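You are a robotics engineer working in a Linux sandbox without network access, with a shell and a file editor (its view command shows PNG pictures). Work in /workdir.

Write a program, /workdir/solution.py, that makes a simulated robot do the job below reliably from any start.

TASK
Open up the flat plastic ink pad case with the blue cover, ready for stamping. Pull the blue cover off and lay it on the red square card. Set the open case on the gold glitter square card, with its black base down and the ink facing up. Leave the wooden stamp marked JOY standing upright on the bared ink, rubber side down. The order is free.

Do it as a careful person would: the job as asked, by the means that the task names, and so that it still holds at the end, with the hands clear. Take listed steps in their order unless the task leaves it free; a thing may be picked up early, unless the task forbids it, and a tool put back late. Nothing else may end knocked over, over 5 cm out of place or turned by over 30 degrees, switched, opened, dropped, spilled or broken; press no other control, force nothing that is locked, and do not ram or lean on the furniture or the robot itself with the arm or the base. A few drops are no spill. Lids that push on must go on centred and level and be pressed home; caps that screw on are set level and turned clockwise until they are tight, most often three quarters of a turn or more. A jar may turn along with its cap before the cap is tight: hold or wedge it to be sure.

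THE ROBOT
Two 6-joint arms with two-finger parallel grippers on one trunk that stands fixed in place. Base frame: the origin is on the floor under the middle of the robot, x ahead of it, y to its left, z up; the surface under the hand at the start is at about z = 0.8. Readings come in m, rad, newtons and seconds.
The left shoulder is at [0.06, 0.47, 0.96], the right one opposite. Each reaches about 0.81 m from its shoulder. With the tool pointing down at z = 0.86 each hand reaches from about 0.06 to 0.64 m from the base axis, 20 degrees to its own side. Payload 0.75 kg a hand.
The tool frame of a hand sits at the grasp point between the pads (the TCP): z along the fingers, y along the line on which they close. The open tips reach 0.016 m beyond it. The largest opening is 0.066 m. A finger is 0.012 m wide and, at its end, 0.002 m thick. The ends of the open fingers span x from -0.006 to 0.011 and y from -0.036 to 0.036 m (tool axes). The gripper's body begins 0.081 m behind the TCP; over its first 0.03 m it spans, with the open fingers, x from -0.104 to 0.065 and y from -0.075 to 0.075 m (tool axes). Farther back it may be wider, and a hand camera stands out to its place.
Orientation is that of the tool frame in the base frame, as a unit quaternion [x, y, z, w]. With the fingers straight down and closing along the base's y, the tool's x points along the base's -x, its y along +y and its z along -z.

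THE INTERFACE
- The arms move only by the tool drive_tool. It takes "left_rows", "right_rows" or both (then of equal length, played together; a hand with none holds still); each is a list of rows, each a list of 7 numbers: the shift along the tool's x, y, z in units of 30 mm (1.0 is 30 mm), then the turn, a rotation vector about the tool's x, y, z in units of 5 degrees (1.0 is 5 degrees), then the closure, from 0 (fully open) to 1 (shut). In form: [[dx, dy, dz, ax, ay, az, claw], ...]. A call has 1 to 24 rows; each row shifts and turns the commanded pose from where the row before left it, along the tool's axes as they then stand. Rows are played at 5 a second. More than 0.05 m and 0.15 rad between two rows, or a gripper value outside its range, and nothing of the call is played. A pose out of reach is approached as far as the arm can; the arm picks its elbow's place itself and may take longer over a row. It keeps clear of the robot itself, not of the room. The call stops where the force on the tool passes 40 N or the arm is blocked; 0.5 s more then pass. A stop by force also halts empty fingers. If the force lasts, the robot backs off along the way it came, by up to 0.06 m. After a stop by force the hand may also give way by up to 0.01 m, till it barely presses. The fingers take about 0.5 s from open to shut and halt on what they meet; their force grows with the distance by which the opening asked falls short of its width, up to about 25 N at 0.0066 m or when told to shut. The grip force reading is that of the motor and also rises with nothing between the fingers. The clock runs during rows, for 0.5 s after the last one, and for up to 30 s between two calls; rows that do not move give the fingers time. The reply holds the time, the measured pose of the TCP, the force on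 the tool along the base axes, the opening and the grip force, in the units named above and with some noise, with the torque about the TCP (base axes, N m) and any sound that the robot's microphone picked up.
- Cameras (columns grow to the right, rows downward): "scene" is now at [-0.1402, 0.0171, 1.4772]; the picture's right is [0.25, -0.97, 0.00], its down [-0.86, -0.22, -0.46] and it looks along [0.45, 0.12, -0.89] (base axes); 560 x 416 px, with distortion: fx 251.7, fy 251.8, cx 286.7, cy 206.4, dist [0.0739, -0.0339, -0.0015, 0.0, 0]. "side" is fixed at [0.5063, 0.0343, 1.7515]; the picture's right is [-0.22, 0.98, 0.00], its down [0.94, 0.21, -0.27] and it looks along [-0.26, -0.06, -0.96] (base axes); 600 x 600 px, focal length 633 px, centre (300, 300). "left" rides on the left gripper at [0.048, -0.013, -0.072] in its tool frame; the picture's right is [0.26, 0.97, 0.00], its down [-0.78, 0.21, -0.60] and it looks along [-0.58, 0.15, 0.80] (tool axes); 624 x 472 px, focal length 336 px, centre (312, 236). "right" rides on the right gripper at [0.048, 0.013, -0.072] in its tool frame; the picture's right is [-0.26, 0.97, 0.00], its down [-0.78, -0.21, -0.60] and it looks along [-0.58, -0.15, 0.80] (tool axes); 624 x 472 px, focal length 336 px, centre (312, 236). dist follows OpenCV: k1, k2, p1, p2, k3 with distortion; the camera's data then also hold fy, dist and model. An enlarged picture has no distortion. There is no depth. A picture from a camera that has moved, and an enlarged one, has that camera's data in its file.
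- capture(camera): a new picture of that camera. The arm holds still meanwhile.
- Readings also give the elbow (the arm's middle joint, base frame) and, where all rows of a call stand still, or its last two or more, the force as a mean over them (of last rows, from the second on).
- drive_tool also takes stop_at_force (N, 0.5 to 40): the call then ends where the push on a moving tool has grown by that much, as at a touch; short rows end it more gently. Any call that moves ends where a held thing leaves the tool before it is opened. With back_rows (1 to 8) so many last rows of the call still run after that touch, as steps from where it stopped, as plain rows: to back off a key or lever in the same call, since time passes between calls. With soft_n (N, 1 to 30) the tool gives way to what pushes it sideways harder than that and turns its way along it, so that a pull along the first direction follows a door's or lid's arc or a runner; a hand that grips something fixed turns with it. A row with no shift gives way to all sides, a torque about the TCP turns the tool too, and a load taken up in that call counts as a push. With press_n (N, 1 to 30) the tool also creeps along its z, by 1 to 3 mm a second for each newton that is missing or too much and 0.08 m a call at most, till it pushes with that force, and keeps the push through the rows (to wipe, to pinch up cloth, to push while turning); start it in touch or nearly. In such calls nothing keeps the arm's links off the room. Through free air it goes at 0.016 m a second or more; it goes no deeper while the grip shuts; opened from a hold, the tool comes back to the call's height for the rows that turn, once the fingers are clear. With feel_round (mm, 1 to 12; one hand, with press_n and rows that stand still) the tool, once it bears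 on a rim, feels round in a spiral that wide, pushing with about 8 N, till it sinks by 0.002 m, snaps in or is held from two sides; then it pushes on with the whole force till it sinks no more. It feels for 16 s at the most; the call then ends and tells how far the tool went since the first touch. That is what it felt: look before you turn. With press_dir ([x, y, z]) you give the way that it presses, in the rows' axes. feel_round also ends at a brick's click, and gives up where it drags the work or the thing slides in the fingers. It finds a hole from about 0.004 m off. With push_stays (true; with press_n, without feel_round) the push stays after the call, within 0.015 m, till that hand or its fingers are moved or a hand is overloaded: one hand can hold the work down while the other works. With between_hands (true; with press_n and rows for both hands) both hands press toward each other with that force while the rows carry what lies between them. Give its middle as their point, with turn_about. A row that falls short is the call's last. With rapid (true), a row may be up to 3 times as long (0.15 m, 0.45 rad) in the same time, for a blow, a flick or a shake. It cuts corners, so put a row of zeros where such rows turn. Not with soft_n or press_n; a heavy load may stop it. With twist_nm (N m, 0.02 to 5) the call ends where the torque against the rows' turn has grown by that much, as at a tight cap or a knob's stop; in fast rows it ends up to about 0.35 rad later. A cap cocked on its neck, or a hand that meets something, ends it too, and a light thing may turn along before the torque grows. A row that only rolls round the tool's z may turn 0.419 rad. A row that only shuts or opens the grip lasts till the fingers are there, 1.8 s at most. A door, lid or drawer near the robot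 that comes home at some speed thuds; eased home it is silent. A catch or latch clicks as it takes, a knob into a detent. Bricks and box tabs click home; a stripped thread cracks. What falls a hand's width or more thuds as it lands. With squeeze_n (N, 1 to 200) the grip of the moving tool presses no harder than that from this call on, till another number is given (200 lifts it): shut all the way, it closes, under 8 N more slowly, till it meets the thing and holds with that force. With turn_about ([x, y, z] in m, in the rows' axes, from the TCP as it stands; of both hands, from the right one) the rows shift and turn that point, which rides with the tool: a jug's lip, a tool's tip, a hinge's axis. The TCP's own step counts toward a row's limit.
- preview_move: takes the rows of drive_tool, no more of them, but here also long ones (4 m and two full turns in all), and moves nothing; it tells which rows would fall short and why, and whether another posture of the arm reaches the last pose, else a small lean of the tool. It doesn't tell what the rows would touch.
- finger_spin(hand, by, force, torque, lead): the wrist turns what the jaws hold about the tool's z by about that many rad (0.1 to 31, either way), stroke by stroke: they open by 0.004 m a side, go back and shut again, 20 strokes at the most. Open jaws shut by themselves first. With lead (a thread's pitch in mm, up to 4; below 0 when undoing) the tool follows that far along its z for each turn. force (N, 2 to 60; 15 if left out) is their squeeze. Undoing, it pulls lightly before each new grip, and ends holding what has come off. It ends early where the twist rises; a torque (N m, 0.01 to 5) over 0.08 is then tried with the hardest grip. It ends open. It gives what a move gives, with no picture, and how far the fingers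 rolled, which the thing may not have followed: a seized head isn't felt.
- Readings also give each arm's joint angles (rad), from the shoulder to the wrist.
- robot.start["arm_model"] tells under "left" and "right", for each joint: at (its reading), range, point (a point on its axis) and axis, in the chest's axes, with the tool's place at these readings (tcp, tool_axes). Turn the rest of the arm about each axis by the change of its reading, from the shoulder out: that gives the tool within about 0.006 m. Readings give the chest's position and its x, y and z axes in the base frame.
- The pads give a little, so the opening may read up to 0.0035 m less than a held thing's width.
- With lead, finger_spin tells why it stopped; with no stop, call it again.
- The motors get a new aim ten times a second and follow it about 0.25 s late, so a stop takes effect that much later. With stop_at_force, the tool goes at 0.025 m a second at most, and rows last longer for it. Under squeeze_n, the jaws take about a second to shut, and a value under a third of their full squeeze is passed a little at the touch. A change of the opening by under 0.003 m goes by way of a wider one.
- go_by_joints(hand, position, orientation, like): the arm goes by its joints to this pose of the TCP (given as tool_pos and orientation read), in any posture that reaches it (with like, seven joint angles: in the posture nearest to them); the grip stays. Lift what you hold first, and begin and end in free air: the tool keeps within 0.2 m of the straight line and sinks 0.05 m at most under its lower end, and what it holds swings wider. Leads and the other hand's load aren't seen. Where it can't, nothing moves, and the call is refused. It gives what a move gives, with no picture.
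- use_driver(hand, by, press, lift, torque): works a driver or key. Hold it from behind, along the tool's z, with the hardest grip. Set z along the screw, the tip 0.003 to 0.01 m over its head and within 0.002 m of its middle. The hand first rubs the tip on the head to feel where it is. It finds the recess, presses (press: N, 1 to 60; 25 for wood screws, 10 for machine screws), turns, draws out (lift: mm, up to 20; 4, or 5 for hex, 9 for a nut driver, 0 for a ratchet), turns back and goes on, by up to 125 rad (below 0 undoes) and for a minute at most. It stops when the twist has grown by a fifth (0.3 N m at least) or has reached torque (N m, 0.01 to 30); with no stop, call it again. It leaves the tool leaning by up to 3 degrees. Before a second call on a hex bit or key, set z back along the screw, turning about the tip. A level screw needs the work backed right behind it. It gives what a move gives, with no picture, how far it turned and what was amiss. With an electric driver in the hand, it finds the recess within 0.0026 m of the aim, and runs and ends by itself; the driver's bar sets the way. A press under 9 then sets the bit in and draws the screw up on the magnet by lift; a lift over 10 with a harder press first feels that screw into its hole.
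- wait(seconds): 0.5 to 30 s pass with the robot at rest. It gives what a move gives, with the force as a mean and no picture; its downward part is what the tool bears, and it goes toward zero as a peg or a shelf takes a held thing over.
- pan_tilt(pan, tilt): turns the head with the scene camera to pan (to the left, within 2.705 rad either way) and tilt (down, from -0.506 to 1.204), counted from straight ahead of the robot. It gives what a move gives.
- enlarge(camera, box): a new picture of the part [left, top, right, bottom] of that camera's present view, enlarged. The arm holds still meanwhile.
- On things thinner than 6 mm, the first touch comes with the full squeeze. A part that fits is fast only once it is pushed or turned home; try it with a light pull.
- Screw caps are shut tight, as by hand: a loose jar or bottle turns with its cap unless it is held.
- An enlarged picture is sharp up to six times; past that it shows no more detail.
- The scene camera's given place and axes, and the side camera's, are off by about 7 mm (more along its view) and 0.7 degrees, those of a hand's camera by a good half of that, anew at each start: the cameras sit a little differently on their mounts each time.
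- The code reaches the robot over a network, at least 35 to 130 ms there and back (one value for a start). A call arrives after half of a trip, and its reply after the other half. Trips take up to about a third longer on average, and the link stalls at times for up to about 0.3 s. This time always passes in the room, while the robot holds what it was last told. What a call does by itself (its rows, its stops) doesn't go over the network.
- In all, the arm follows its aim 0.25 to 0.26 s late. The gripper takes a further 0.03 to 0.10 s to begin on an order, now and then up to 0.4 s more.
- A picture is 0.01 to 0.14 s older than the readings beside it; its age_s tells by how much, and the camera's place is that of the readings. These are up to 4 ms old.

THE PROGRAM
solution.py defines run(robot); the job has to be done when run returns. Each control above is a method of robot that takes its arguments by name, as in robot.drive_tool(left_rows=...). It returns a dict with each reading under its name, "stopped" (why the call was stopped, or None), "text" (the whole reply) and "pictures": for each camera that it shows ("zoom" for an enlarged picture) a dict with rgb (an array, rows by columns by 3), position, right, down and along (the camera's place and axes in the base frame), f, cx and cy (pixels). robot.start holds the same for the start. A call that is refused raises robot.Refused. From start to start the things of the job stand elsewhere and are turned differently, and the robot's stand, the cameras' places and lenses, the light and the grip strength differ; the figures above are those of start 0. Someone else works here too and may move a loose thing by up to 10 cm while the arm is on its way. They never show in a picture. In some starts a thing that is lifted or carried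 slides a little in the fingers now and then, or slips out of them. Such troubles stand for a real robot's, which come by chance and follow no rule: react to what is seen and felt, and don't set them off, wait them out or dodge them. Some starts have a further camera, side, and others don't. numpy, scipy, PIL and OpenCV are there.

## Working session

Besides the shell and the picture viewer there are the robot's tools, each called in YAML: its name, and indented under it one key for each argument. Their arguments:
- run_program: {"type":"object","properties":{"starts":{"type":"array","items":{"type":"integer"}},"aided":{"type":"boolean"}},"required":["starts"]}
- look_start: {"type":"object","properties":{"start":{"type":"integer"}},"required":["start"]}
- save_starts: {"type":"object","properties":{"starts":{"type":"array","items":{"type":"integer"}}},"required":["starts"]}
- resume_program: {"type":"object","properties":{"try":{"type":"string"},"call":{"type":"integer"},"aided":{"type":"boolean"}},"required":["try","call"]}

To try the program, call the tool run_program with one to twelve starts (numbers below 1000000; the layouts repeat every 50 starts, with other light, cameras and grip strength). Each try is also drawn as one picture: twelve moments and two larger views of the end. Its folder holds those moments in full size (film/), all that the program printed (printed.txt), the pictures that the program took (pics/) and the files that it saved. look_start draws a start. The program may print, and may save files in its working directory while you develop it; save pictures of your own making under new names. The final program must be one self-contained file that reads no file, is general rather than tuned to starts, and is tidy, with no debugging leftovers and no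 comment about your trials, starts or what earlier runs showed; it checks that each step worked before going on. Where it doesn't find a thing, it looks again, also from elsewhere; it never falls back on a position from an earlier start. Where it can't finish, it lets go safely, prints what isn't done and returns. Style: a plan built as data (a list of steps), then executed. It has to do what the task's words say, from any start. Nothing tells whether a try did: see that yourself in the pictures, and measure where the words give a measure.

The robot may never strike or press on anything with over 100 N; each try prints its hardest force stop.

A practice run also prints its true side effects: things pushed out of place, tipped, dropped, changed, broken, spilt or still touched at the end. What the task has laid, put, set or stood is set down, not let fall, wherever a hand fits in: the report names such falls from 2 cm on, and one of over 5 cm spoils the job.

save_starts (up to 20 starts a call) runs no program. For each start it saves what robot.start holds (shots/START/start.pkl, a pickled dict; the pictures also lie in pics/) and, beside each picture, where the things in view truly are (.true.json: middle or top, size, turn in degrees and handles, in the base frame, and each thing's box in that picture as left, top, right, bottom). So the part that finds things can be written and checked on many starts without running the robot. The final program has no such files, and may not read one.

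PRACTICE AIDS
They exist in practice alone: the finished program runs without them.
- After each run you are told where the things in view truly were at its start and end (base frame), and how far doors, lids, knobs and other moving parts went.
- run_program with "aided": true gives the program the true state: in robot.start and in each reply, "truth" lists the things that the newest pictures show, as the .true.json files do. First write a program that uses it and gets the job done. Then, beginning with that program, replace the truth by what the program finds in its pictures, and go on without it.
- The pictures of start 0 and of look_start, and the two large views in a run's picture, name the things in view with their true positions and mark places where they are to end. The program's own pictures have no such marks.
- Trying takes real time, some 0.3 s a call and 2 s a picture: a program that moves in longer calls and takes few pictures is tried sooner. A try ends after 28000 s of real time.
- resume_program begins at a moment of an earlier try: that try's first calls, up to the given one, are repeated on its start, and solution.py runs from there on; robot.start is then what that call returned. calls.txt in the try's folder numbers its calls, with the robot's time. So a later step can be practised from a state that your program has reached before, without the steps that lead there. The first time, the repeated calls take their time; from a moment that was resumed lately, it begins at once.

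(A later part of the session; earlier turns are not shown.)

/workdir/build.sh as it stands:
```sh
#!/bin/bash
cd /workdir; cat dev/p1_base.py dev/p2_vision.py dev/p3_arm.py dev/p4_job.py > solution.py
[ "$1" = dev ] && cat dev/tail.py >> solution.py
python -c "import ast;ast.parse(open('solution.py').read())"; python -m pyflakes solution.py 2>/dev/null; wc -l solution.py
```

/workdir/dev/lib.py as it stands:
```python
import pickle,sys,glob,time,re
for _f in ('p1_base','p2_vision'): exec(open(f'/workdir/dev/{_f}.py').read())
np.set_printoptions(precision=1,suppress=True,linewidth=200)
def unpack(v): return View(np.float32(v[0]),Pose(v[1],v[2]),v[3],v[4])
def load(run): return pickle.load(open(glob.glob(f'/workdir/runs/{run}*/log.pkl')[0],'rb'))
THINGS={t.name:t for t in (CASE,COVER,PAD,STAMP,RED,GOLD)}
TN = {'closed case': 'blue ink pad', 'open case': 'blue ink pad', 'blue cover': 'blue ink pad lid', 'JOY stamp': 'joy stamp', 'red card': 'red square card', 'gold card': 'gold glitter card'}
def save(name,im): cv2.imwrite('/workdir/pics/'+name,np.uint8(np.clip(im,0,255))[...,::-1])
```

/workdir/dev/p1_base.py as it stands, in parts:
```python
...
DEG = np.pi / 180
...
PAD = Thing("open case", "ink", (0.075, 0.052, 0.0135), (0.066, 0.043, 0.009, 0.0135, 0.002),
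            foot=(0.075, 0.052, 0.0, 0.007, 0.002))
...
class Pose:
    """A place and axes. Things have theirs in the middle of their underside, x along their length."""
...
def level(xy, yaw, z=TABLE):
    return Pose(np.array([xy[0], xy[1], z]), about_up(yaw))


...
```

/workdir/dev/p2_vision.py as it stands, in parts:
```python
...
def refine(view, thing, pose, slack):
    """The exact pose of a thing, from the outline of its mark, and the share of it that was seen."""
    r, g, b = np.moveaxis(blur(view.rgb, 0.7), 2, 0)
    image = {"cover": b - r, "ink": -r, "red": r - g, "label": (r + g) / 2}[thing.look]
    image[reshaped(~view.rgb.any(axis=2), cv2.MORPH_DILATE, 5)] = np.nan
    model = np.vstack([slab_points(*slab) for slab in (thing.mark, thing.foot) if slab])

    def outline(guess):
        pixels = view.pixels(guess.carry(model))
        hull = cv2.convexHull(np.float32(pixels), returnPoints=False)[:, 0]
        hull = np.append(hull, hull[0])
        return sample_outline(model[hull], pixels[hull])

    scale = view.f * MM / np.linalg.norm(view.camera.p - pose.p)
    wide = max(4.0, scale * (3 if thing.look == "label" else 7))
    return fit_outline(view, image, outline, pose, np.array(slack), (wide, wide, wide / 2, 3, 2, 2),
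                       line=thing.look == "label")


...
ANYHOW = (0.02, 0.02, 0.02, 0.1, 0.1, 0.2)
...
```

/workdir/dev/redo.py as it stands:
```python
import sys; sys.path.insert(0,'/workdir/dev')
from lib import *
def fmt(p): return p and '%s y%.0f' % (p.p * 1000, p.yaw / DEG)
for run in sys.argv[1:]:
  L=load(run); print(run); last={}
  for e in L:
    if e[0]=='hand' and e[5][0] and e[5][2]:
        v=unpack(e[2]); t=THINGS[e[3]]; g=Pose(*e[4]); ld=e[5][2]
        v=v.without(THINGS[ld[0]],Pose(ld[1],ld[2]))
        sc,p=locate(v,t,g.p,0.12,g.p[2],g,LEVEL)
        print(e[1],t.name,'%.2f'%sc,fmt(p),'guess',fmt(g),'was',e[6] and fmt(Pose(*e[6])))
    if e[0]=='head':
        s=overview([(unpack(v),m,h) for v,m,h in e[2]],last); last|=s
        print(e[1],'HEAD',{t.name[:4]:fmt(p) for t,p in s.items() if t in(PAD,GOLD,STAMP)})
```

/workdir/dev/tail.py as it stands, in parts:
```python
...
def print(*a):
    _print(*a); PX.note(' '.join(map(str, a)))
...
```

```bash
cd /workdir; sed -i 's/"ink": -r, /"ink": np.minimum(b - r, 0), /' dev/p2_vision.py; python dev/redo.py 015_start1 015_start6 | grep "open"; cat > dev/ink2.py <<'E'
import sys; sys.path.insert(0,'/workdir/dev')
from lib import *
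def fmt(p): return '%s yaw %.1f tilt %s' % (p.p * 1000, p.yaw / DEG, p.R[:2, 2] / DEG)
for run in sys.argv[1:]:
  L=load(run); print(run)
  for e in L:
    if e[0]=='hand' and e[3]=='open case' and e[6] and not e[5][0]:
        v=unpack(e[2]); p=Pose(*e[6])
        q,s=refine(v,PAD,level(p.p,p.yaw,p.p[2]),ANYHOW)
        print(e[1],fmt(p),'->',fmt(q),'%.2f'%s)
E
python dev/ink2.py 015_start1 015_start6
```

```text
107 HEAD {'gold': '[402. -50. 800.] y49', 'open': '[351.4  70.6 800. ] y90', 'JOY ': '[301.5 -85.  800. ] y113'}
139 HEAD {'gold': '[402. -50. 800.] y49', 'open': '[352.8  70.6 800. ] y90', 'JOY ': '[301.5 -85.  800. ] y113'}
173 HEAD {'gold': '[402. -50. 800.] y49', 'open': '[432.3  59.7 800. ] y81', 'JOY ': '[301.5 -85.  800. ] y113'}
204 HEAD {'gold': '[404. -47. 800.] y49', 'open': '[401.4 -44.5 800. ] y139', 'JOY ': '[301.5 -85.  800. ] y113'}
220 open case 0.66 [382.1 -71.7 798.2] y136 guess [389.  -72.7 797.6] y-41 was [383.1 -71.7 798.1] y-42
240 HEAD {'gold': '[404. -47. 800.] y49', 'open': '[401.8 -44.1 800. ] y139', 'JOY ': '[400.4 -43.5 813.5] y139'}
248 HEAD {'gold': '[403. -46. 800.] y50', 'open': '[401.8 -44.1 800. ] y138', 'JOY ': '[400.7 -43.8 813.5] y139'}
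95 HEAD {'gold': '[ 293. -112.  800.] y36', 'open': '[354.2  19.3 800. ] y89', 'JOY ': '[ 304.2 -225.9  800. ] y101'}
126 HEAD {'gold': '[ 292. -112.  800.] y36', 'open': '[ 290.6 -112.2  800. ] y126', 'JOY ': '[ 304.2 -225.9  800. ] y101'}
139 open case 0.58 [ 293.4 -109.4  801.2] y126 guess [ 292.4 -109.4  801.2] y126 was [ 309.8 -113.4  799.4] y-146
141 open case 0.00 None guess [ 309.8 -113.4  801.2] y-146 was None
160 HEAD {'gold': '[ 292. -112.  800.] y36', 'open': '[ 290.5 -112.2  800. ] y126', 'JOY ': '[ 304.7 -223.8  800. ] y103'}
173 open case 0.58 [ 294.9 -108.3  801.6] y126 guess [ 295.9 -107.3  801.6] y126 was [ 310.6 -112.1  799.6] y-144
175 open case 0.00 None guess [ 310.6 -112.1  801.6] y-144 was None
194 HEAD {'gold': '[ 292. -112.  800.] y36', 'open': '[ 290.5 -112.2  800. ] y126', 'JOY ': '[ 305.2 -221.6  800. ] y104'}
208 open case 0.57 [ 294.9 -107.5  801.7] y125 guess [ 295.9 -107.5  801.7] y126 was [ 307.9 -112.5  801.7] y37
212 open case 0.58 [ 293.9 -110.5  801.7] y125 guess [ 307.9 -112.5  801.7] y37 was [ 293.9 -110.5  801.7] y125
216 open case 0.55 [ 294.9 -108.5  801.7] y125 guess [ 293.9 -110.5  801.7] y125 was [ 307.9 -112.5  801.7] y37
220 open case 0.61 [ 293.9 -111.5  801.7] y125 guess [ 307.9 -112.5  801.7] y37 was [ 293.9 -111.5  801.7] y125
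248 HEAD {'gold': '[ 292. -112.  800.] y36', 'open': '[ 290.5 -112.2  800. ] y126', 'JOY ': '[ 306.4 -219.8  800. ] y103'}
261 open case 0.59 [ 295.1 -108.1  801.6] y126 guess [ 296.1 -107.1  801.6] y126 was [ 308.1 -113.1  801.6] y37
265 open case 0.62 [ 294.1 -112.1  801.6] y125 guess [ 308.1 -113.1  801.6] y37 was [ 294.1 -112.1  801.6] y125
269 open case 0.54 [ 294.1 -109.1  801.6] y126 guess [ 294.1 -112.1  801.6] y125 was [ 308.1 -113.1  801.6] y37
273 open case 0.63 [ 293.1 -112.1  801.6] y125 guess [ 308.1 -113.1  801.6] y37 was [ 293.1 -112.1  801.6] y125
294 HEAD {'gold': '[ 292. -112.  800.] y36', 'open': '[ 290.6 -112.2  800. ] y126', 'JOY ': '[ 306.5 -217.   800. ] y104'}
015_start1
109 [336.8  44.8 801.8] yaw 91.5 tilt [1.3 0.4] -> [336.8  44.8 802.1] yaw 91.5 tilt [1.5 0.2] 1.00
112 [339.6  44.6 802.1] yaw 90.1 tilt [ 0.  -0.4] -> [339.6  44.7 802.3] yaw 90.2 tilt [ 0.1 -0.4] 1.00
117 [340.   44.3 802.3] yaw 90.0 tilt [ 0.1 -0.1] -> [340.   44.3 802.4] yaw 90.0 tilt [ 0.1 -0.2] 1.00
120 [339.8  41.  831.8] yaw 90.1 tilt [0.4 0.7] -> [339.9  41.  831.9] yaw 90.1 tilt [0.5 0.6] 0.88
124 [340.5  44.4 835.5] yaw 89.9 tilt [-0.2  0.4] -> [340.5  44.4 835.6] yaw 89.9 tilt [-0.1  0.2] 0.88
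141 [390.8  37.6 801.8] yaw 84.9 tilt [0.8 1.1] -> [390.7  37.7 802.1] yaw 85.0 tilt [0.7 0.9] 0.79
143 [417.8  33.3 802. ] yaw 80.7 tilt [ 0.5 -0.1] -> [417.8  33.3 802.3] yaw 80.7 tilt [ 0.2 -0.2] 0.89
147 [418.2  32.7 802.1] yaw 80.6 tilt [-0.9  0.3] -> [418.3  32.7 802.4] yaw 80.6 tilt [-0.5 -0. ] 1.00
152 [418.2  32.8 802. ] yaw 80.5 tilt [ 0.3 -0. ] -> [418.3  32.8 802.1] yaw 80.5 tilt [ 0.4 -0.2] 1.00
155 [412.1  30.9 830.6] yaw 81.6 tilt [0.4 0.8] -> [412.2  30.8 830.7] yaw 81.6 tilt [0.6 0.6] 0.88
159 [416.8  32.6 834.3] yaw 80.7 tilt [-0.   0.2] -> [416.9  32.5 834.5] yaw 80.7 tilt [ 0.1 -0. ] 0.87
175 [421.3  31.9 803. ] yaw 80.2 tilt [-1.2 -0.5] -> [421.4  31.9 803.4] yaw 80.2 tilt [-0.6 -0.1] 1.00
178 [420.7  31.  802.7] yaw 80.7 tilt [-0.3  0.3] -> [420.8  31.  803. ] yaw 80.7 tilt [-0.   0.5] 1.00
183 [420.8  31.1 802.7] yaw 80.7 tilt [0.3 0.2] -> [420.9  31.1 802.9] yaw 80.7 tilt [0.4 0.3] 1.00
186 [416.8  30.3 834.2] yaw 81.1 tilt [0.3 0.5] -> [416.9  30.3 834.3] yaw 81.1 tilt [0.4 0.6] 0.86
190 [387.6 -72.8 837.9] yaw 137.9 tilt [ 0.4 -0.2] -> [387.6 -72.7 838.1] yaw 138.0 tilt [0.3 0.2] 0.87
015_start6
97 [357.4  22.3 803.1] yaw 88.9 tilt [-0.7 -0.4] -> [357.4  22.3 803. ] yaw 88.8 tilt [-0.8 -0.5] 1.00
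99 [358.4  22.  803.1] yaw 88.7 tilt [0.3 0.2] -> [358.4  22.  803.1] yaw 88.7 tilt [0.3 0.2] 1.00
104 [359.4  22.1 803.2] yaw 88.6 tilt [0.1 0.2] -> [359.4  22.1 803.1] yaw 88.6 tilt [0.  0.2] 1.00
107 [360.3  19.9 834.4] yaw 88.6 tilt [-0.4  0.4] -> [360.3  20.  834.3] yaw 88.6 tilt [-0.3  0.5] 0.88
111 [ 296.3 -107.   837.2] yaw 126.2 tilt [-0.3  0.1] -> [ 296.4 -106.8  837.2] yaw 126.3 tilt [-0.2  0.6] 0.87
```

```bash
cd /workdir; ./build.sh dev
```

```text
1041 solution.py
```

run_program:
  starts: [0,2,3,4,5,7]
  aided: true

```text
start 0: the program ran to its end; ended at 443 s after 208 calls; force stops 0; side effects: none; picture: runs/016_start0/film.png
truly, at the start (base frame, m): blue ink pad middle [0.47, 0.12, 0.807], turned -90.0 degrees; red square card middle [0.366, 0.307, 0.8], turned 66.0 degrees; gold glitter card middle [0.351, -0.084, 0.8], turned -148.0 degrees; joy stamp middle [0.444, -0.231, 0.813], turned 79.0 degrees; blue ink pad lid middle [0.47, 0.12, 0.812], turned -90.0 degrees; teal sparkle pen middle [0.527, -0.265, 0.806], turned 92.0 degrees; teal pen cap middle [0.529, -0.32, 0.806], turned 92.0 degrees; silver sparkle pen middle [0.564, -0.268, 0.806], turned 95.0 degrees; small acrylic block middle [0.612, 0.092, 0.809], turned -75.0 degrees; silver pen cap middle [0.569, -0.324, 0.806], turned 95.0 degrees; medium silver snowflake middle [0.627, 0.102, 0.804], turned -88.0 degrees; gold sparkle pen middle [0.601, -0.272, 0.806], turned 98.0 degrees; medium snowflake die middle [0.545, -0.425, 0.8], turned -90.0 degrees; gold pen cap middle [0.608, -0.327, 0.806], turned 98.0 degrees; glue nozzle middle [0.667, 0.112, 0.816], turned -5.0 degrees; fine-tip glue bottle middle [0.664, 0.072, 0.816], turned -5.0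 degrees
truly, at the end (base frame, m): blue ink pad middle [0.365, 0.044, 0.807], turned -90.0 degrees; red square card middle [0.363, 0.308, 0.8], turned 66.0 degrees; gold glitter card middle [0.351, -0.084, 0.8], turned -148.0 degrees; joy stamp middle [0.444, -0.231, 0.813], turned 79.0 degrees; blue ink pad lid middle [0.363, 0.308, 0.806], turned -113.0 degrees; teal pen cap middle [0.529, -0.32, 0.806], turned 92.0 degrees; teal sparkle pen middle [0.527, -0.265, 0.806], turned 92.0 degrees; large acrylic block middle [0.555, 0.375, 0.806], turned -82.0 degrees; silver pen cap middle [0.569, -0.324, 0.806], turned 95.0 degrees; medium snowflake die middle [0.545, -0.425, 0.8], turned -90.0 degrees; silver sparkle pen middle [0.564, -0.268, 0.806], turned 95.0 degrees; gold pen cap middle [0.608, -0.327, 0.806], turned 98.0 degrees; gold sparkle pen middle [0.601, -0.272, 0.806], turned 98.0 degrees; white background card middle [0.57, 0.5, 0.8], turned -94.0 degrees; wax picker middle [0.635, -0.247, 0.804], turned -3.0 degrees; die press crank middle [0.647, -0.545, 0.926], turned to 0.0 degrees (shut 0.0, open 1440.0)
truly, parts that move: die press crank turns from 0 (shut) to 1440 (open) degrees: 0 at the start, 0 to 0 on the way, 0 at the end
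Step: bring the closed case within reach of both hands
Step: pull the blue cover off
Step: lay the cover on the red card
Step: lay the cover on the red card
Trouble: the red card is not in sight
Step: lay the cover on the red card
Trouble: the red card is not in sight
Step: lay the cover on the red card
Trouble: the red card is not in sight
Not done: lay the cover on the red card; set the open case on the gold card; stand the JOY stamp on the ink
RESULT blue ink pad lid [0. 0. 6.] yaw 1 tilt 0
RESULT blue ink pad [ 14. 128.   7.] yaw -32 tilt 0
RESULT joy stamp [  79. -275.    6.] yaw -11 tilt 0

start 2: the program ran to its end; ended at 300 s after 234 calls; force stops 0; side effects: none; picture: runs/016_start2/film.png
truly, at the start (base frame, m): blue ink pad middle [0.42, 0.07, 0.807], turned -90.0 degrees; red square card middle [0.305, 0.23, 0.8], turned 24.0 degrees; gold glitter card middle [0.387, -0.061, 0.8], turned -83.0 degrees; joy stamp middle [0.298, -0.122, 0.813], turned -169.0 degrees; blue ink pad lid middle [0.42, 0.07, 0.812], turned -90.0 degrees; teal sparkle pen middle [0.477, -0.315, 0.806], turned 92.0 degrees; silver sparkle pen middle [0.514, -0.318, 0.806], turned 95.0 degrees; small acrylic block middle [0.562, 0.042, 0.809], turned -75.0 degrees; teal pen cap middle [0.479, -0.37, 0.806], turned 92.0 degrees; medium silver snowflake middle [0.577, 0.052, 0.804], turned -88.0 degrees; gold sparkle pen middle [0.551, -0.322, 0.806], turned 98.0 degrees; large acrylic block middle [0.505, 0.325, 0.806], turned -82.0 degrees; silver pen cap middle [0.519, -0.374, 0.806], turned 95.0 degrees; glue nozzle middle [0.617, 0.062, 0.816], turned -5.0 degrees; fine-tip glue bottle middle [0.614, 0.022, 0.816], turned -5.0 degrees;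 wax picker middle [0.585, -0.297, 0.804], turned -3.0 degrees
truly, at the end (base frame, m): blue ink pad middle [0.385, -0.06, 0.807], turned -84.0 degrees; red square card middle [0.305, 0.23, 0.8], turned 24.0 degrees; gold glitter card middle [0.386, -0.061, 0.8], turned -84.0 degrees; joy stamp middle [0.385, -0.061, 0.827], turned -85.0 degrees; teal sparkle pen middle [0.477, -0.315, 0.806], turned 92.0 degrees; teal pen cap middle [0.479, -0.37, 0.806], turned 92.0 degrees; large acrylic block middle [0.505, 0.325, 0.806], turned -82.0 degrees; blue ink pad lid middle [0.305, 0.23, 0.806], turned -155.0 degrees; silver sparkle pen middle [0.514, -0.318, 0.806], turned 95.0 degrees; silver pen cap middle [0.519, -0.374, 0.806], turned 95.0 degrees; gold sparkle pen middle [0.551, -0.322, 0.806], turned 98.0 degrees; gold pen cap middle [0.558, -0.377, 0.806], turned 98.0 degrees; white background card middle [0.52, 0.45, 0.8], turned -94.0 degrees; medium snowflake die middle [0.495, -0.475, 0.8], turned -90.0 degrees; wax picker middle [0.585, -0.297, 0.804], turned -3.0 degrees; red stopper pin middle [0.548, -0.195, 0.802], turned -165.0 degrees
Step: pull the blue cover off
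Trouble: the closed case has left the left hand
Step: bring the closed case within reach of both hands
Step: pull the blue cover off
Step: lay the cover on the red card
Step: set the open case on the gold card
Trouble: the open case has been moved
Step: set the open case on the gold card
Step: stand the JOY stamp on the ink
All done.
RESULT blue ink pad lid [0. 0. 6.] yaw 1 tilt 0
RESULT blue ink pad [-1.  1.  7.] yaw 0 tilt 0
RESULT joy stamp [ 0. -1. 20.] yaw -1 tilt 0

start 3: the program ran to its end; ended at 405 s after 228 calls; force stops 0; side effects: none; picture: runs/016_start3/film.png
truly, at the start (base frame, m): blue ink pad middle [0.42, 0.07, 0.807], turned -90.0 degrees; red square card middle [0.316, 0.133, 0.8], turned 150.0 degrees; gold glitter card middle [0.335, -0.088, 0.8], turned -1.0 degrees; joy stamp middle [0.44, -0.168, 0.813], turned -102.0 degrees; blue ink pad lid middle [0.42, 0.07, 0.812], turned -90.0 degrees; small acrylic block middle [0.562, 0.042, 0.809], turned -75.0 degrees; medium silver snowflake middle [0.577, 0.052, 0.804], turned -88.0 degrees; large acrylic block middle [0.505, 0.325, 0.806], turned -82.0 degrees; glue nozzle middle [0.617, 0.062, 0.816], turned -5.0 degrees; small silver snowflake middle [0.619, 0.083, 0.804], turned -67.0 degrees; white card panel middle [0.618, 0.045, 0.804], turned -129.0 degrees; fine-tip glue bottle middle [0.614, 0.022, 0.816], turned -5.0 degrees; grid paper pad middle [0.624, 0.039, 0.802], turned -90.0 degrees; large silver snowflake middle [0.634, 0.016, 0.804], turned -33.0 degrees; teal sparkle pen middle [0.477, -0.315, 0.806], turned 92.0 degrees; cream note card middle [0.605, 0.325, 0.8], turned -87.0 degrees
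truly, at the end (base frame, m): blue ink pad middle [0.331, -0.09, 0.807], turned -93.0 degrees; red square card middle [0.312, 0.135, 0.8], turned 150.0 degrees; gold glitter card middle [0.331, -0.088, 0.8], turned -1.0 degrees; joy stamp middle [0.334, -0.09, 0.827], turned -93.0 degrees; teal sparkle pen middle [0.477, -0.315, 0.806], turned 92.0 degrees; teal pen cap middle [0.479, -0.37, 0.806], turned 92.0 degrees; large acrylic block middle [0.505, 0.325, 0.806], turned -82.0 degrees; silver sparkle pen middle [0.514, -0.318, 0.806], turned 95.0 degrees; silver pen cap middle [0.519, -0.374, 0.806], turned 95.0 degrees; gold sparkle pen middle [0.551, -0.322, 0.806], turned 98.0 degrees; gold pen cap middle [0.558, -0.377, 0.806], turned 98.0 degrees; white background card middle [0.52, 0.45, 0.8], turned -94.0 degrees; medium snowflake die middle [0.495, -0.475, 0.8], turned -90.0 degrees; wax picker middle [0.585, -0.297, 0.804], turned -3.0 degrees; blue ink pad lid middle [0.316, 0.135, 0.806], turned -119.0 degrees; red stopper pin middle [0.548, -0.195, 0.802], turned -165.0 degrees
Step: bring the closed case within reach of both hands
Step: pull the blue cover off
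Step: lay the cover on the red card
Step: set the open case on the gold card
Step: stand the JOY stamp on the ink
All done.
RESULT blue ink pad lid [4. 0. 6.] yaw 1 tilt 0
RESULT blue ink pad [ 0. -2.  7.] yaw -2 tilt 0
RESULT joy stamp [ 3.  0. 20.] yaw 0 tilt 0

start 4: the program ran to its end; ended at 187 s after 150 calls; force stops 0; side effects: none; picture: runs/016_start4/film.png
truly, at the start (base frame, m): blue ink pad middle [0.42, 0.07, 0.807], turned -90.0 degrees; red square card middle [0.285, 0.188, 0.8], turned 73.0 degrees; gold glitter card middle [0.379, -0.057, 0.8], turned 37.0 degrees; joy stamp middle [0.335, -0.26, 0.813], turned 149.0 degrees; blue ink pad lid middle [0.42, 0.07, 0.812], turned -90.0 degrees; small acrylic block middle [0.562, 0.042, 0.809], turned -75.0 degrees; medium silver snowflake middle [0.577, 0.053, 0.804], turned -88.0 degrees; fine-tip glue bottle middle [0.614, 0.022, 0.816], turned -5.0 degrees; glue nozzle middle [0.617, 0.062, 0.816], turned -5.0 degrees; teal sparkle pen middle [0.477, -0.314, 0.806], turned 92.0 degrees; white card panel middle [0.618, 0.045, 0.804], turned -129.0 degrees; small silver snowflake middle [0.619, 0.083, 0.804], turned -67.0 degrees; grid paper pad middle [0.624, 0.039, 0.802], turned -90.0 degrees; silver sparkle pen middle [0.514, -0.318, 0.806], turned 95.0 degrees; teal pen cap middle [0.479, -0.37, 0.806], turned 92.0 degrees; large silver snowflake middle [0.634, 0.016, 0.804], turned -33.0 degrees
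truly, at the end (base frame, m): blue ink pad middle [0.378, -0.06, 0.807], turned -53.0 degrees; red square card middle [0.285, 0.188, 0.8], turned 73.0 degrees; gold glitter card middle [0.375, -0.059, 0.8], turned 38.0 degrees; joy stamp middle [0.379, -0.059, 0.827], turned 126.0 degrees; teal sparkle pen middle [0.477, -0.314, 0.806], turned 92.0 degrees; teal pen cap middle [0.479, -0.37, 0.806], turned 92.0 degrees; large acrylic block middle [0.505, 0.325, 0.806], turned -82.0 degrees; silver sparkle pen middle [0.514, -0.318, 0.806], turned 95.0 degrees; silver pen cap middle [0.519, -0.374, 0.806], turned 95.0 degrees; gold sparkle pen middle [0.551, -0.322, 0.806], turned 98.0 degrees; blue ink pad lid middle [0.286, 0.186, 0.806], turned -106.0 degrees; gold pen cap middle [0.558, -0.377, 0.806], turned 98.0 degrees; white background card middle [0.52, 0.45, 0.8], turned -94.0 degrees; medium snowflake die middle [0.495, -0.475, 0.8], turned -90.0 degrees; wax picker middle [0.585, -0.297, 0.804], turned -3.0 degrees; cream note card middle [0.605, 0.325, 0.8], turned -87.0 degrees
truly, parts that move: die press crank turns from 0 (shut) to 1440 (open) degrees: 0 at the start, 0 to 0 on the way, 0 at the end
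Step: bring the closed case within reach of both hands
Trouble: the left hand does not see the closed case
Step: pull the blue cover off
Step: lay the cover on the red card
Step: set the open case on the gold card
Step: stand the JOY stamp on the ink
All done.
RESULT blue ink pad lid [ 1. -2.  6.] yaw 1 tilt 0
RESULT blue ink pad [ 3. -1.  7.] yaw -1 tilt 0
RESULT joy stamp [ 1.  1. 20.] yaw -1 tilt 0

start 5: the program ran to its end; ended at 207 s after 161 calls; force stops 0; side effects: none; picture: runs/016_start5/film.png
truly, at the start (base frame, m): blue ink pad middle [0.47, 0.07, 0.807], turned -90.0 degrees; red square card middle [0.392, 0.228, 0.8], turned 33.0 degrees; gold glitter card middle [0.391, -0.061, 0.8], turned 78.0 degrees; joy stamp middle [0.466, -0.196, 0.813], turned 38.0 degrees; blue ink pad lid middle [0.47, 0.07, 0.812], turned -90.0 degrees; teal sparkle pen middle [0.527, -0.315, 0.806], turned 92.0 degrees; silver sparkle pen middle [0.564, -0.318, 0.806], turned 95.0 degrees; small acrylic block middle [0.612, 0.042, 0.809], turned -75.0 degrees; teal pen cap middle [0.529, -0.37, 0.806], turned 92.0 degrees; medium silver snowflake middle [0.627, 0.052, 0.804], turned -88.0 degrees; gold sparkle pen middle [0.601, -0.322, 0.806], turned 98.0 degrees; silver pen cap middle [0.569, -0.374, 0.806], turned 95.0 degrees; wax picker middle [0.635, -0.297, 0.804], turned -3.0 degrees
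truly, at the end (base frame, m): blue ink pad middle [0.392, -0.063, 0.807], turned -102.0 degrees; red square card middle [0.393, 0.229, 0.8], turned 33.0 degrees; gold glitter card middle [0.391, -0.061, 0.8], turned 78.0 degrees; joy stamp middle [0.394, -0.056, 0.827], turned -103.0 degrees; blue ink pad lid middle [0.39, 0.229, 0.806], turned -58.0 degrees; teal sparkle pen middle [0.527, -0.315, 0.806], turned 92.0 degrees; teal pen cap middle [0.529, -0.37, 0.806], turned 92.0 degrees; large acrylic block middle [0.555, 0.325, 0.806], turned -82.0 degrees; silver sparkle pen middle [0.564, -0.318, 0.806], turned 95.0 degrees; silver pen cap middle [0.569, -0.374, 0.806], turned 95.0 degrees; gold sparkle pen middle [0.601, -0.322, 0.806], turned 98.0 degrees; white background card middle [0.57, 0.45, 0.8], turned -94.0 degrees; medium snowflake die middle [0.545, -0.475, 0.8], turned -90.0 degrees; gold pen cap middle [0.608, -0.377, 0.806], turned 98.0 degrees; wax picker middle [0.635, -0.297, 0.804], turned -3.0 degrees; cream note card middle [0.655, 0.325, 0.8], turned -87.0 degrees
Step: bring the closed case within reach of both hands
Step: pull the blue cover off
Step: lay the cover on the red card
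Step: set the open case on the gold card
Step: stand the JOY stamp on the ink
All done.
RESULT blue ink pad lid [-3.  0.  6.] yaw -1 tilt 0
RESULT blue ink pad [ 1. -2.  7.] yaw 0 tilt 0
RESULT joy stamp [ 2.  7. 20.] yaw -1 tilt 0

start 7: the program ran to its end; ended at 330 s after 247 calls; force stops 0; side effects: none; picture: runs/016_start7/film.png
truly, at the start (base frame, m): blue ink pad middle [0.47, 0.07, 0.807], turned -90.0 degrees; red square card middle [0.359, 0.229, 0.8], turned -127.0 degrees; gold glitter card middle [0.363, -0.014, 0.8], turned -120.0 degrees; joy stamp middle [0.454, -0.212, 0.813], turned 94.0 degrees; blue ink pad lid middle [0.47, 0.07, 0.812], turned -90.0 degrees; small acrylic block middle [0.612, 0.042, 0.809], turned -75.0 degrees; medium silver snowflake middle [0.627, 0.052, 0.804], turned -88.0 degrees; large acrylic block middle [0.555, 0.325, 0.806], turned -82.0 degrees; glue nozzle middle [0.667, 0.062, 0.816], turned -5.0 degrees; teal sparkle pen middle [0.527, -0.315, 0.806], turned 92.0 degrees; fine-tip glue bottle middle [0.664, 0.022, 0.816], turned -5.0 degrees; small silver snowflake middle [0.669, 0.083, 0.804], turned -67.0 degrees; white card panel middle [0.668, 0.045, 0.804], turned -129.0 degrees; grid paper pad middle [0.674, 0.039, 0.802], turned -90.0 degrees; silver sparkle pen middle [0.564, -0.318, 0.806], turned 95.0 degrees; large silver snowflake middle [0.684, 0.016, 0.804], turned -33.0 degrees
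truly, at the end (base frame, m): blue ink pad middle [0.364, -0.016, 0.807], turned -31.0 degrees; red square card middle [0.359, 0.229, 0.8], turned -127.0 degrees; gold glitter card middle [0.362, -0.012, 0.8], turned -120.0 degrees; joy stamp middle [0.361, -0.017, 0.827], turned 145.0 degrees; blue ink pad lid middle [0.359, 0.229, 0.806], turned -127.0 degrees; teal sparkle pen middle [0.527, -0.315, 0.806], turned 92.0 degrees; teal pen cap middle [0.529, -0.37, 0.806], turned 92.0 degrees; silver sparkle pen middle [0.564, -0.318, 0.806], turned 95.0 degrees; large acrylic block middle [0.555, 0.325, 0.806], turned -82.0 degrees; silver pen cap middle [0.569, -0.374, 0.806], turned 95.0 degrees; gold sparkle pen middle [0.601, -0.322, 0.806], turned 98.0 degrees; medium snowflake die middle [0.545, -0.475, 0.8], turned -90.0 degrees; gold pen cap middle [0.608, -0.377, 0.806], turned 98.0 degrees; white background card middle [0.57, 0.45, 0.8], turned -94.0 degrees; wax picker middle [0.635, -0.297, 0.804], turned -3.0 degrees; cream note card middle [0.655, 0.325, 0.8], turned -87.0 degrees
Step: bring the closed case within reach of both hands
Step: pull the blue cover off
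Step: lay the cover on the red card
Step: set the open case on the gold card
Trouble: stopped in row 4 (left hand): the held thing left the tool; the commanded pose is now the measured one; the open case has left the left hand
Step: set the open case on the gold card
Trouble: stopped in row 4 (left hand): the held thing left the tool; the commanded pose is now the measured one; the open case has left the left hand
Step: set the open case on the gold card
Step: set the open case on the gold card
Step: stand the JOY stamp on the ink
Trouble: the right hand does not see the JOY stamp
Step: stand the JOY stamp on the ink
All done.
RESULT blue ink pad lid [0. 0. 6.] yaw 0 tilt 0
RESULT blue ink pad [ 2. -4.  7.] yaw -1 tilt 0
RESULT joy stamp [-3. -1. 20.] yaw -4 tilt 0
```

```bash
cd /workdir; echo S0; grep -n "HEAD" runs/016_start0/trace.txt | cut -c1-130 | sed -n '9,16p'; echo S2; sed -n '7,50p' runs/016_start2/trace.txt | cut -c1-170; echo S4; sed -n '3,30p' runs/016_start4/trace.txt | cut -c1-170
```

```text
S0
90: 97 HEAD gold card [341. -83. 800.] yaw 32.0 tilt [0. 0.] | true [351, -84, 800] y-148 t0
91: 97 HEAD open case [355.1  40.4 800. ] yaw 89.9 tilt [0. 0.] | true [365, 44, 807] y-90 t0
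92: 97 HEAD blue cover [350.8 295.3 800. ] yaw 66.9 tilt [0. 0.] | true [363, 308, 806] y-113 t0
93: 97 HEAD JOY stamp [ 431.  -225.5  800. ] yaw 79.9 tilt [ 0. -0.] | true [444, -231, 813] y79 t0
94:109 HEAD gold card [341. -83. 800.] yaw 32.0 tilt [0. 0.] | true [351, -84, 800] y-148 t0
95:109 HEAD open case [355.1  40.4 800. ] yaw 89.9 tilt [0. 0.] | true [365, 44, 807] y-90 t0
96:109 HEAD blue cover [349.6 296.8 800. ] yaw 67.4 tilt [ 0. -0.] | true [363, 308, 806] y-113 t0
97:109 HEAD JOY stamp [ 431.  -225.5  800. ] yaw 79.9 tilt [ 0. -0.] | true [444, -231, 813] y79 t0
S2
 11 Step: pull the blue cover off
 12   l 12 rows -> [414.1  87.1 884.9] op 65.9 F [-9.6  8.9  2.4] | other z 1031.9 op 65.9 
 13 SEE l closed case [422.9  65.8 804.9] yaw -85.3 tilt [0.7 3.3] | off [7.6 3.7 4.9] | true [420, 70, 807] y-90 t0
 14   l  5 rows -> [422.2 194.5 919.4] op 65.9 F [13.7 -7.1 -4. ] | other z 1032.0 op 65.9 
 15   r 17 rows -> [422.3  52.5 881.4] op 65.9 F [-15.9 -18.4  -1.3] | other z 919.9 op 65.9 
 16 SEE r closed case [420.9  76.  799.9] yaw 90.3 tilt [-2.2 -1.1] | off [-1.6  6.3 -0.1] | true [420, 70, 807] y-90 t0
 17   r  4 rows -> [416.7  58.3 842.3] op 65.9 F [4.6 3.2 5.6] | other z 920.2 op 65.9 
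 18   r  1 rows -> [416.6  58.4 839.8] op 65.9 F [4.2 4.3 6.2] | other z 920.2 op 65.9 
 19 SEE r closed case [417.1  74.5 799.6] yaw 89.9 tilt [ 0.1 -0.1] | off [-0.9  0.   0. ] | true [420, 70, 807] y-90 t0
 20   r  3 rows -> [417.5  58.7 816.5] op 65.6 F [ 0.7  2.4 10.3] | other z 920.4 op 65.9 
 21   r  1 rows -> [417.8  58.7 816.4] op 65.1 F [ 2.4  2.2 11.7] | other z 920.6 op 65.9 
 22   r  1 rows -> [417.9  58.9 816.3] op 64.8 F [ 5.4  4.1 14.5] | other z 920.7 op 65.9 
 23   r  1 rows -> [417.7  58.7 816.3] op 65.1 F [ -9.2 -11.1   9.3] | other z 920.8 op 65.9 
 24 SEE r closed case [417.3  74.9 799.3] yaw 89.9 tilt [-0.2  0.2] | off [ 0.2  0.4 -0.2] | true [420, 70, 807] y-90 t0
 25   r  3 rows -> [420.1  58.  816.2] op 51.8 F [10.1 10.2  8.9] | other z 921.1 op 65.9 
 26   r  1 rows -> [420.2  58.2 816.1] op 51.8 F [ 1.3 -1.2 12.4] | other z 921.2 op 65.9 
 27   l  5 rows -> [421.2 124.5 849.2] op 65.9 F [-9.9  8.   3.8] | other z 816.1 op 51.8 
 28   l  3 rows -> [421.5  94.1 847.8] op 65.9 F [-10.4   9.4   4. ] | other z 816.1 op 51.8 
 29   l  1 rows -> [422.   93.8 846.6] op 65.9 F [-9.6  8.5  4.6] | other z 816.1 op 51.8 
 30   l  1 rows -> [422.5  93.7 844.4] op 65.9 F [-8.6  7.2  5.3] | other z 816.1 op 51.8 
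 31 SEE l closed case [428.1  72.1 803.2] yaw -90.3 tilt [ 0.2 -1.1] | off [ 5.6  2.4 -0.7] | true [420, 70, 807] y-90 t0
 32   l  1 rows -> [421.7  93.1 845.4] op 65.9 F [-0.5  0.4 -9.6] | other z 816.1 op 51.8 
 33   l  1 rows -> [427.6  94.4 847.7] op 65.9 F [-13.2   7.8   1.9] | other z 816.1 op 51.8 
 34   l  1 rows -> [429.1  96.5 845.8] op 65.9 F [-10.6   5.8   4.5] | other z 816.1 op 51.8 
 35 SEE l closed case [428.   70.9 803.9] yaw -90.4 tilt [0.  0.1] | off [-0.3 -0.4  0.2] | true [420, 70, 807] y-90 t0
 36   l  2 rows -> [427.1  95.2 833.6] op 65.9 F [3.2 0.2 5.7] | other z 816.1 op 51.8 
 37   l  1 rows -> [426.5  95.1 830.9] op 65.9 F [-0.3  0.7  6.2] | other z 816.1 op 51.8 
 38   l  1 rows -> [426.2  95.4 827.4] op 65.9 F [-2.2  2.1  5.1] | other z 816.1 op 51.8 
 39 SEE l closed case [428.7  71.5 803.5] yaw -90.2 tilt [-0.3  0.1] | off [ 0.7  0.5 -0.4] | true [420, 70, 807] y-90 t0
 40   l  3 rows -> [429.4  96.5 827.6] op 51.3 F [-2.9  1.9  5. ] | other z 816.3 op 51.8 
 41   l  1 rows -> [428.9  96.6 828. ] op 51.3 F [  4.5  -3.2 -14.5] | other z 816.3 op 51.8 
 42   l  1 rows -> [428.   97.4 828.6] op 51.3 F [  4.7  -2.6 -14.7] | other z 816.2 op 51.8 
 43   l  1 rows -> [427.4  97.6 829.1] op 51.3 F [  3.   -1.8 -17.5] | other z 816.3 op 51.8 
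 44   l  1 rows -> [426.7  98.1 830.6] op 51.3 F [  2.9  -3.2 -17.8] | other z 816.2 op 51.8 
 45   l  1 rows -> [424.   92.6 844.1] op 34.3 F [-0.6 -2.5 -9.4] | other z 816.1 op 51.8 
 45 Trouble: the closed case has left the left hand
 46   l  3 rows -> [425.4  93.3 845.8] op 65.9 F [ 0.3 -2.2 -8. ] | other z 816.1 op 51.6 
 47   l  5 rows -> [425.3 114.9 912.6] op 65.9 F [ 0.2 -1.1 -9.5] | other z 816.1 op 51.6 
 48   l  9 rows -> [ 389.1  330.7 1031.3] op 65.9 F [ 2.2 -1.8 -8.3] | other z 816.1 op 51.6 
 49   r  1 rows -> [422.   58.1 816.1] op 51.6 F [ 0.1 -2.7 12.7] | other z 1032.1 op 65.9 
 50   r  1 rows -> [422.   58.2 816. ] op 51.6 F [-1.4 -4.8 16.2] | other z 1032.4 op 65.9 
 51   r  1 rows -> [422.   58.1 816. ] op 51.6 F [-1.5 -4.9 12.5] | other z 1032.6 op 65.9 
 52   r  3 rows -> [424.8  57.  816.3] op 65.1 F [ 6.   3.8 10.7] | other z 1033.1 op 65.9 
 53   r  6 rows -> [422.5  34.8 878.8] op 65.6 F [15.9 17.4 -4.5] | other z 1034.0 op 65.9 
S4
 11 HEAD red card [277.5 185.4 800. ] yaw 73.2 tilt [0. 0.] | true [285, 188, 800] y73 t0
 11 HEAD gold card [371. -58. 800.] yaw 37.0 tilt [0. 0.] | true [379, -57, 800] y37 t0
 11 HEAD JOY stamp [ 328.4 -260.1  800. ] yaw 148.6 tilt [ 0. -0.] | true [335, -260, 813] y149 t0
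 11 HEAD closed case [413.7  67.6 800. ] yaw 90.0 tilt [0. 0.] | true [420, 70, 807] y-90 t0
 11 Step: bring the closed case within reach of both hands
 12   l 12 rows -> [411.5  78.7 887. ] op 65.9 F [-12.8  11.8   1.5] | other z 1032.7 op 65.9 
 13 SEE l closed case [416.7  73.2 794.9] yaw -89.7 tilt [ 1.5 -0.6] | off [ 3.   5.6 -5.1] | true [420, 70, 807] y-90 t0
 14   l  5 rows -> [418.   80.8 842.9] op 65.9 F [-11.    7.5   4.5] | other z 1032.8 op 65.9 
 15   l  1 rows -> [418.9  81.1 840.1] op 65.9 F [-9.8  7.2  3.7] | other z 1032.9 op 65.9 
 16   l  1 rows -> [419.5  81.3 837.7] op 65.9 F [-10.6   7.4   4.6] | other z 1032.9 op 65.9 
 17   l  1 rows -> [420.4  80.8 836.8] op 65.9 F [-4.8  4.2  5. ] | other z 1033.0 op 65.9 
 18 SEE l closed case [419.   71.9 796. ] yaw -90.0 tilt [ 0.  -0.1] | off [-0.1 -0.3  0.9] | true [420, 70, 807] y-90 t0
 19   l  2 rows -> [417.5  81.1 821.4] op 65.9 F [ 5.4 -1.6  6. ] | other z 1033.1 op 65.9 
 20   l  1 rows -> [416.6  81.6 816.9] op 65.9 F [-2.2  3.8  4.7] | other z 1033.2 op 65.9 
 21   l  1 rows -> [416.2  81.4 814. ] op 65.9 F [-8.5  5.9  6.3] | other z 1033.2 op 65.9 
 22 SEE l closed case [419.1  72.  795.9] yaw -89.9 tilt [0.1 0.2] | off [ 0.1  0.1 -0.1] | true [420, 70, 807] y-90 t0
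 23   l  3 rows -> [416.4  81.  813.9] op 51.4 F [-10.7   8.3   5.4] | other z 1033.2 op 65.9 
 24   l  4 rows -> [414.6  81.7 849.6] op 52.3 F [-1.1  1.7 -9.6] | other z 1033.3 op 65.9 
 25 SEE l closed case None | off None | true [413, 71, 813] y-92 t7
 25 Trouble: the left hand does not see the closed case
 26   l  1 rows -> [415.2  80.7 852.2] op 15.3 F [ 2.  -2.   0.9] | other z 1033.4 op 65.9 t: 34.2
left_tool_pos: [0.4152, 0.0807, 0.8522]
left_orientation: [0.683, -0.678, 0.177, 0.207]
left_contact_force: [2.0, -2.0, 0.9]
left_moment: [0.11, 0.04, -0.07]
left_opening: 0.0153
left_gripper_force: 0.0
left_joint angles: [0.665, 0.555, 0.0, 1.587, 0.663, 0.787, 1.817]
```

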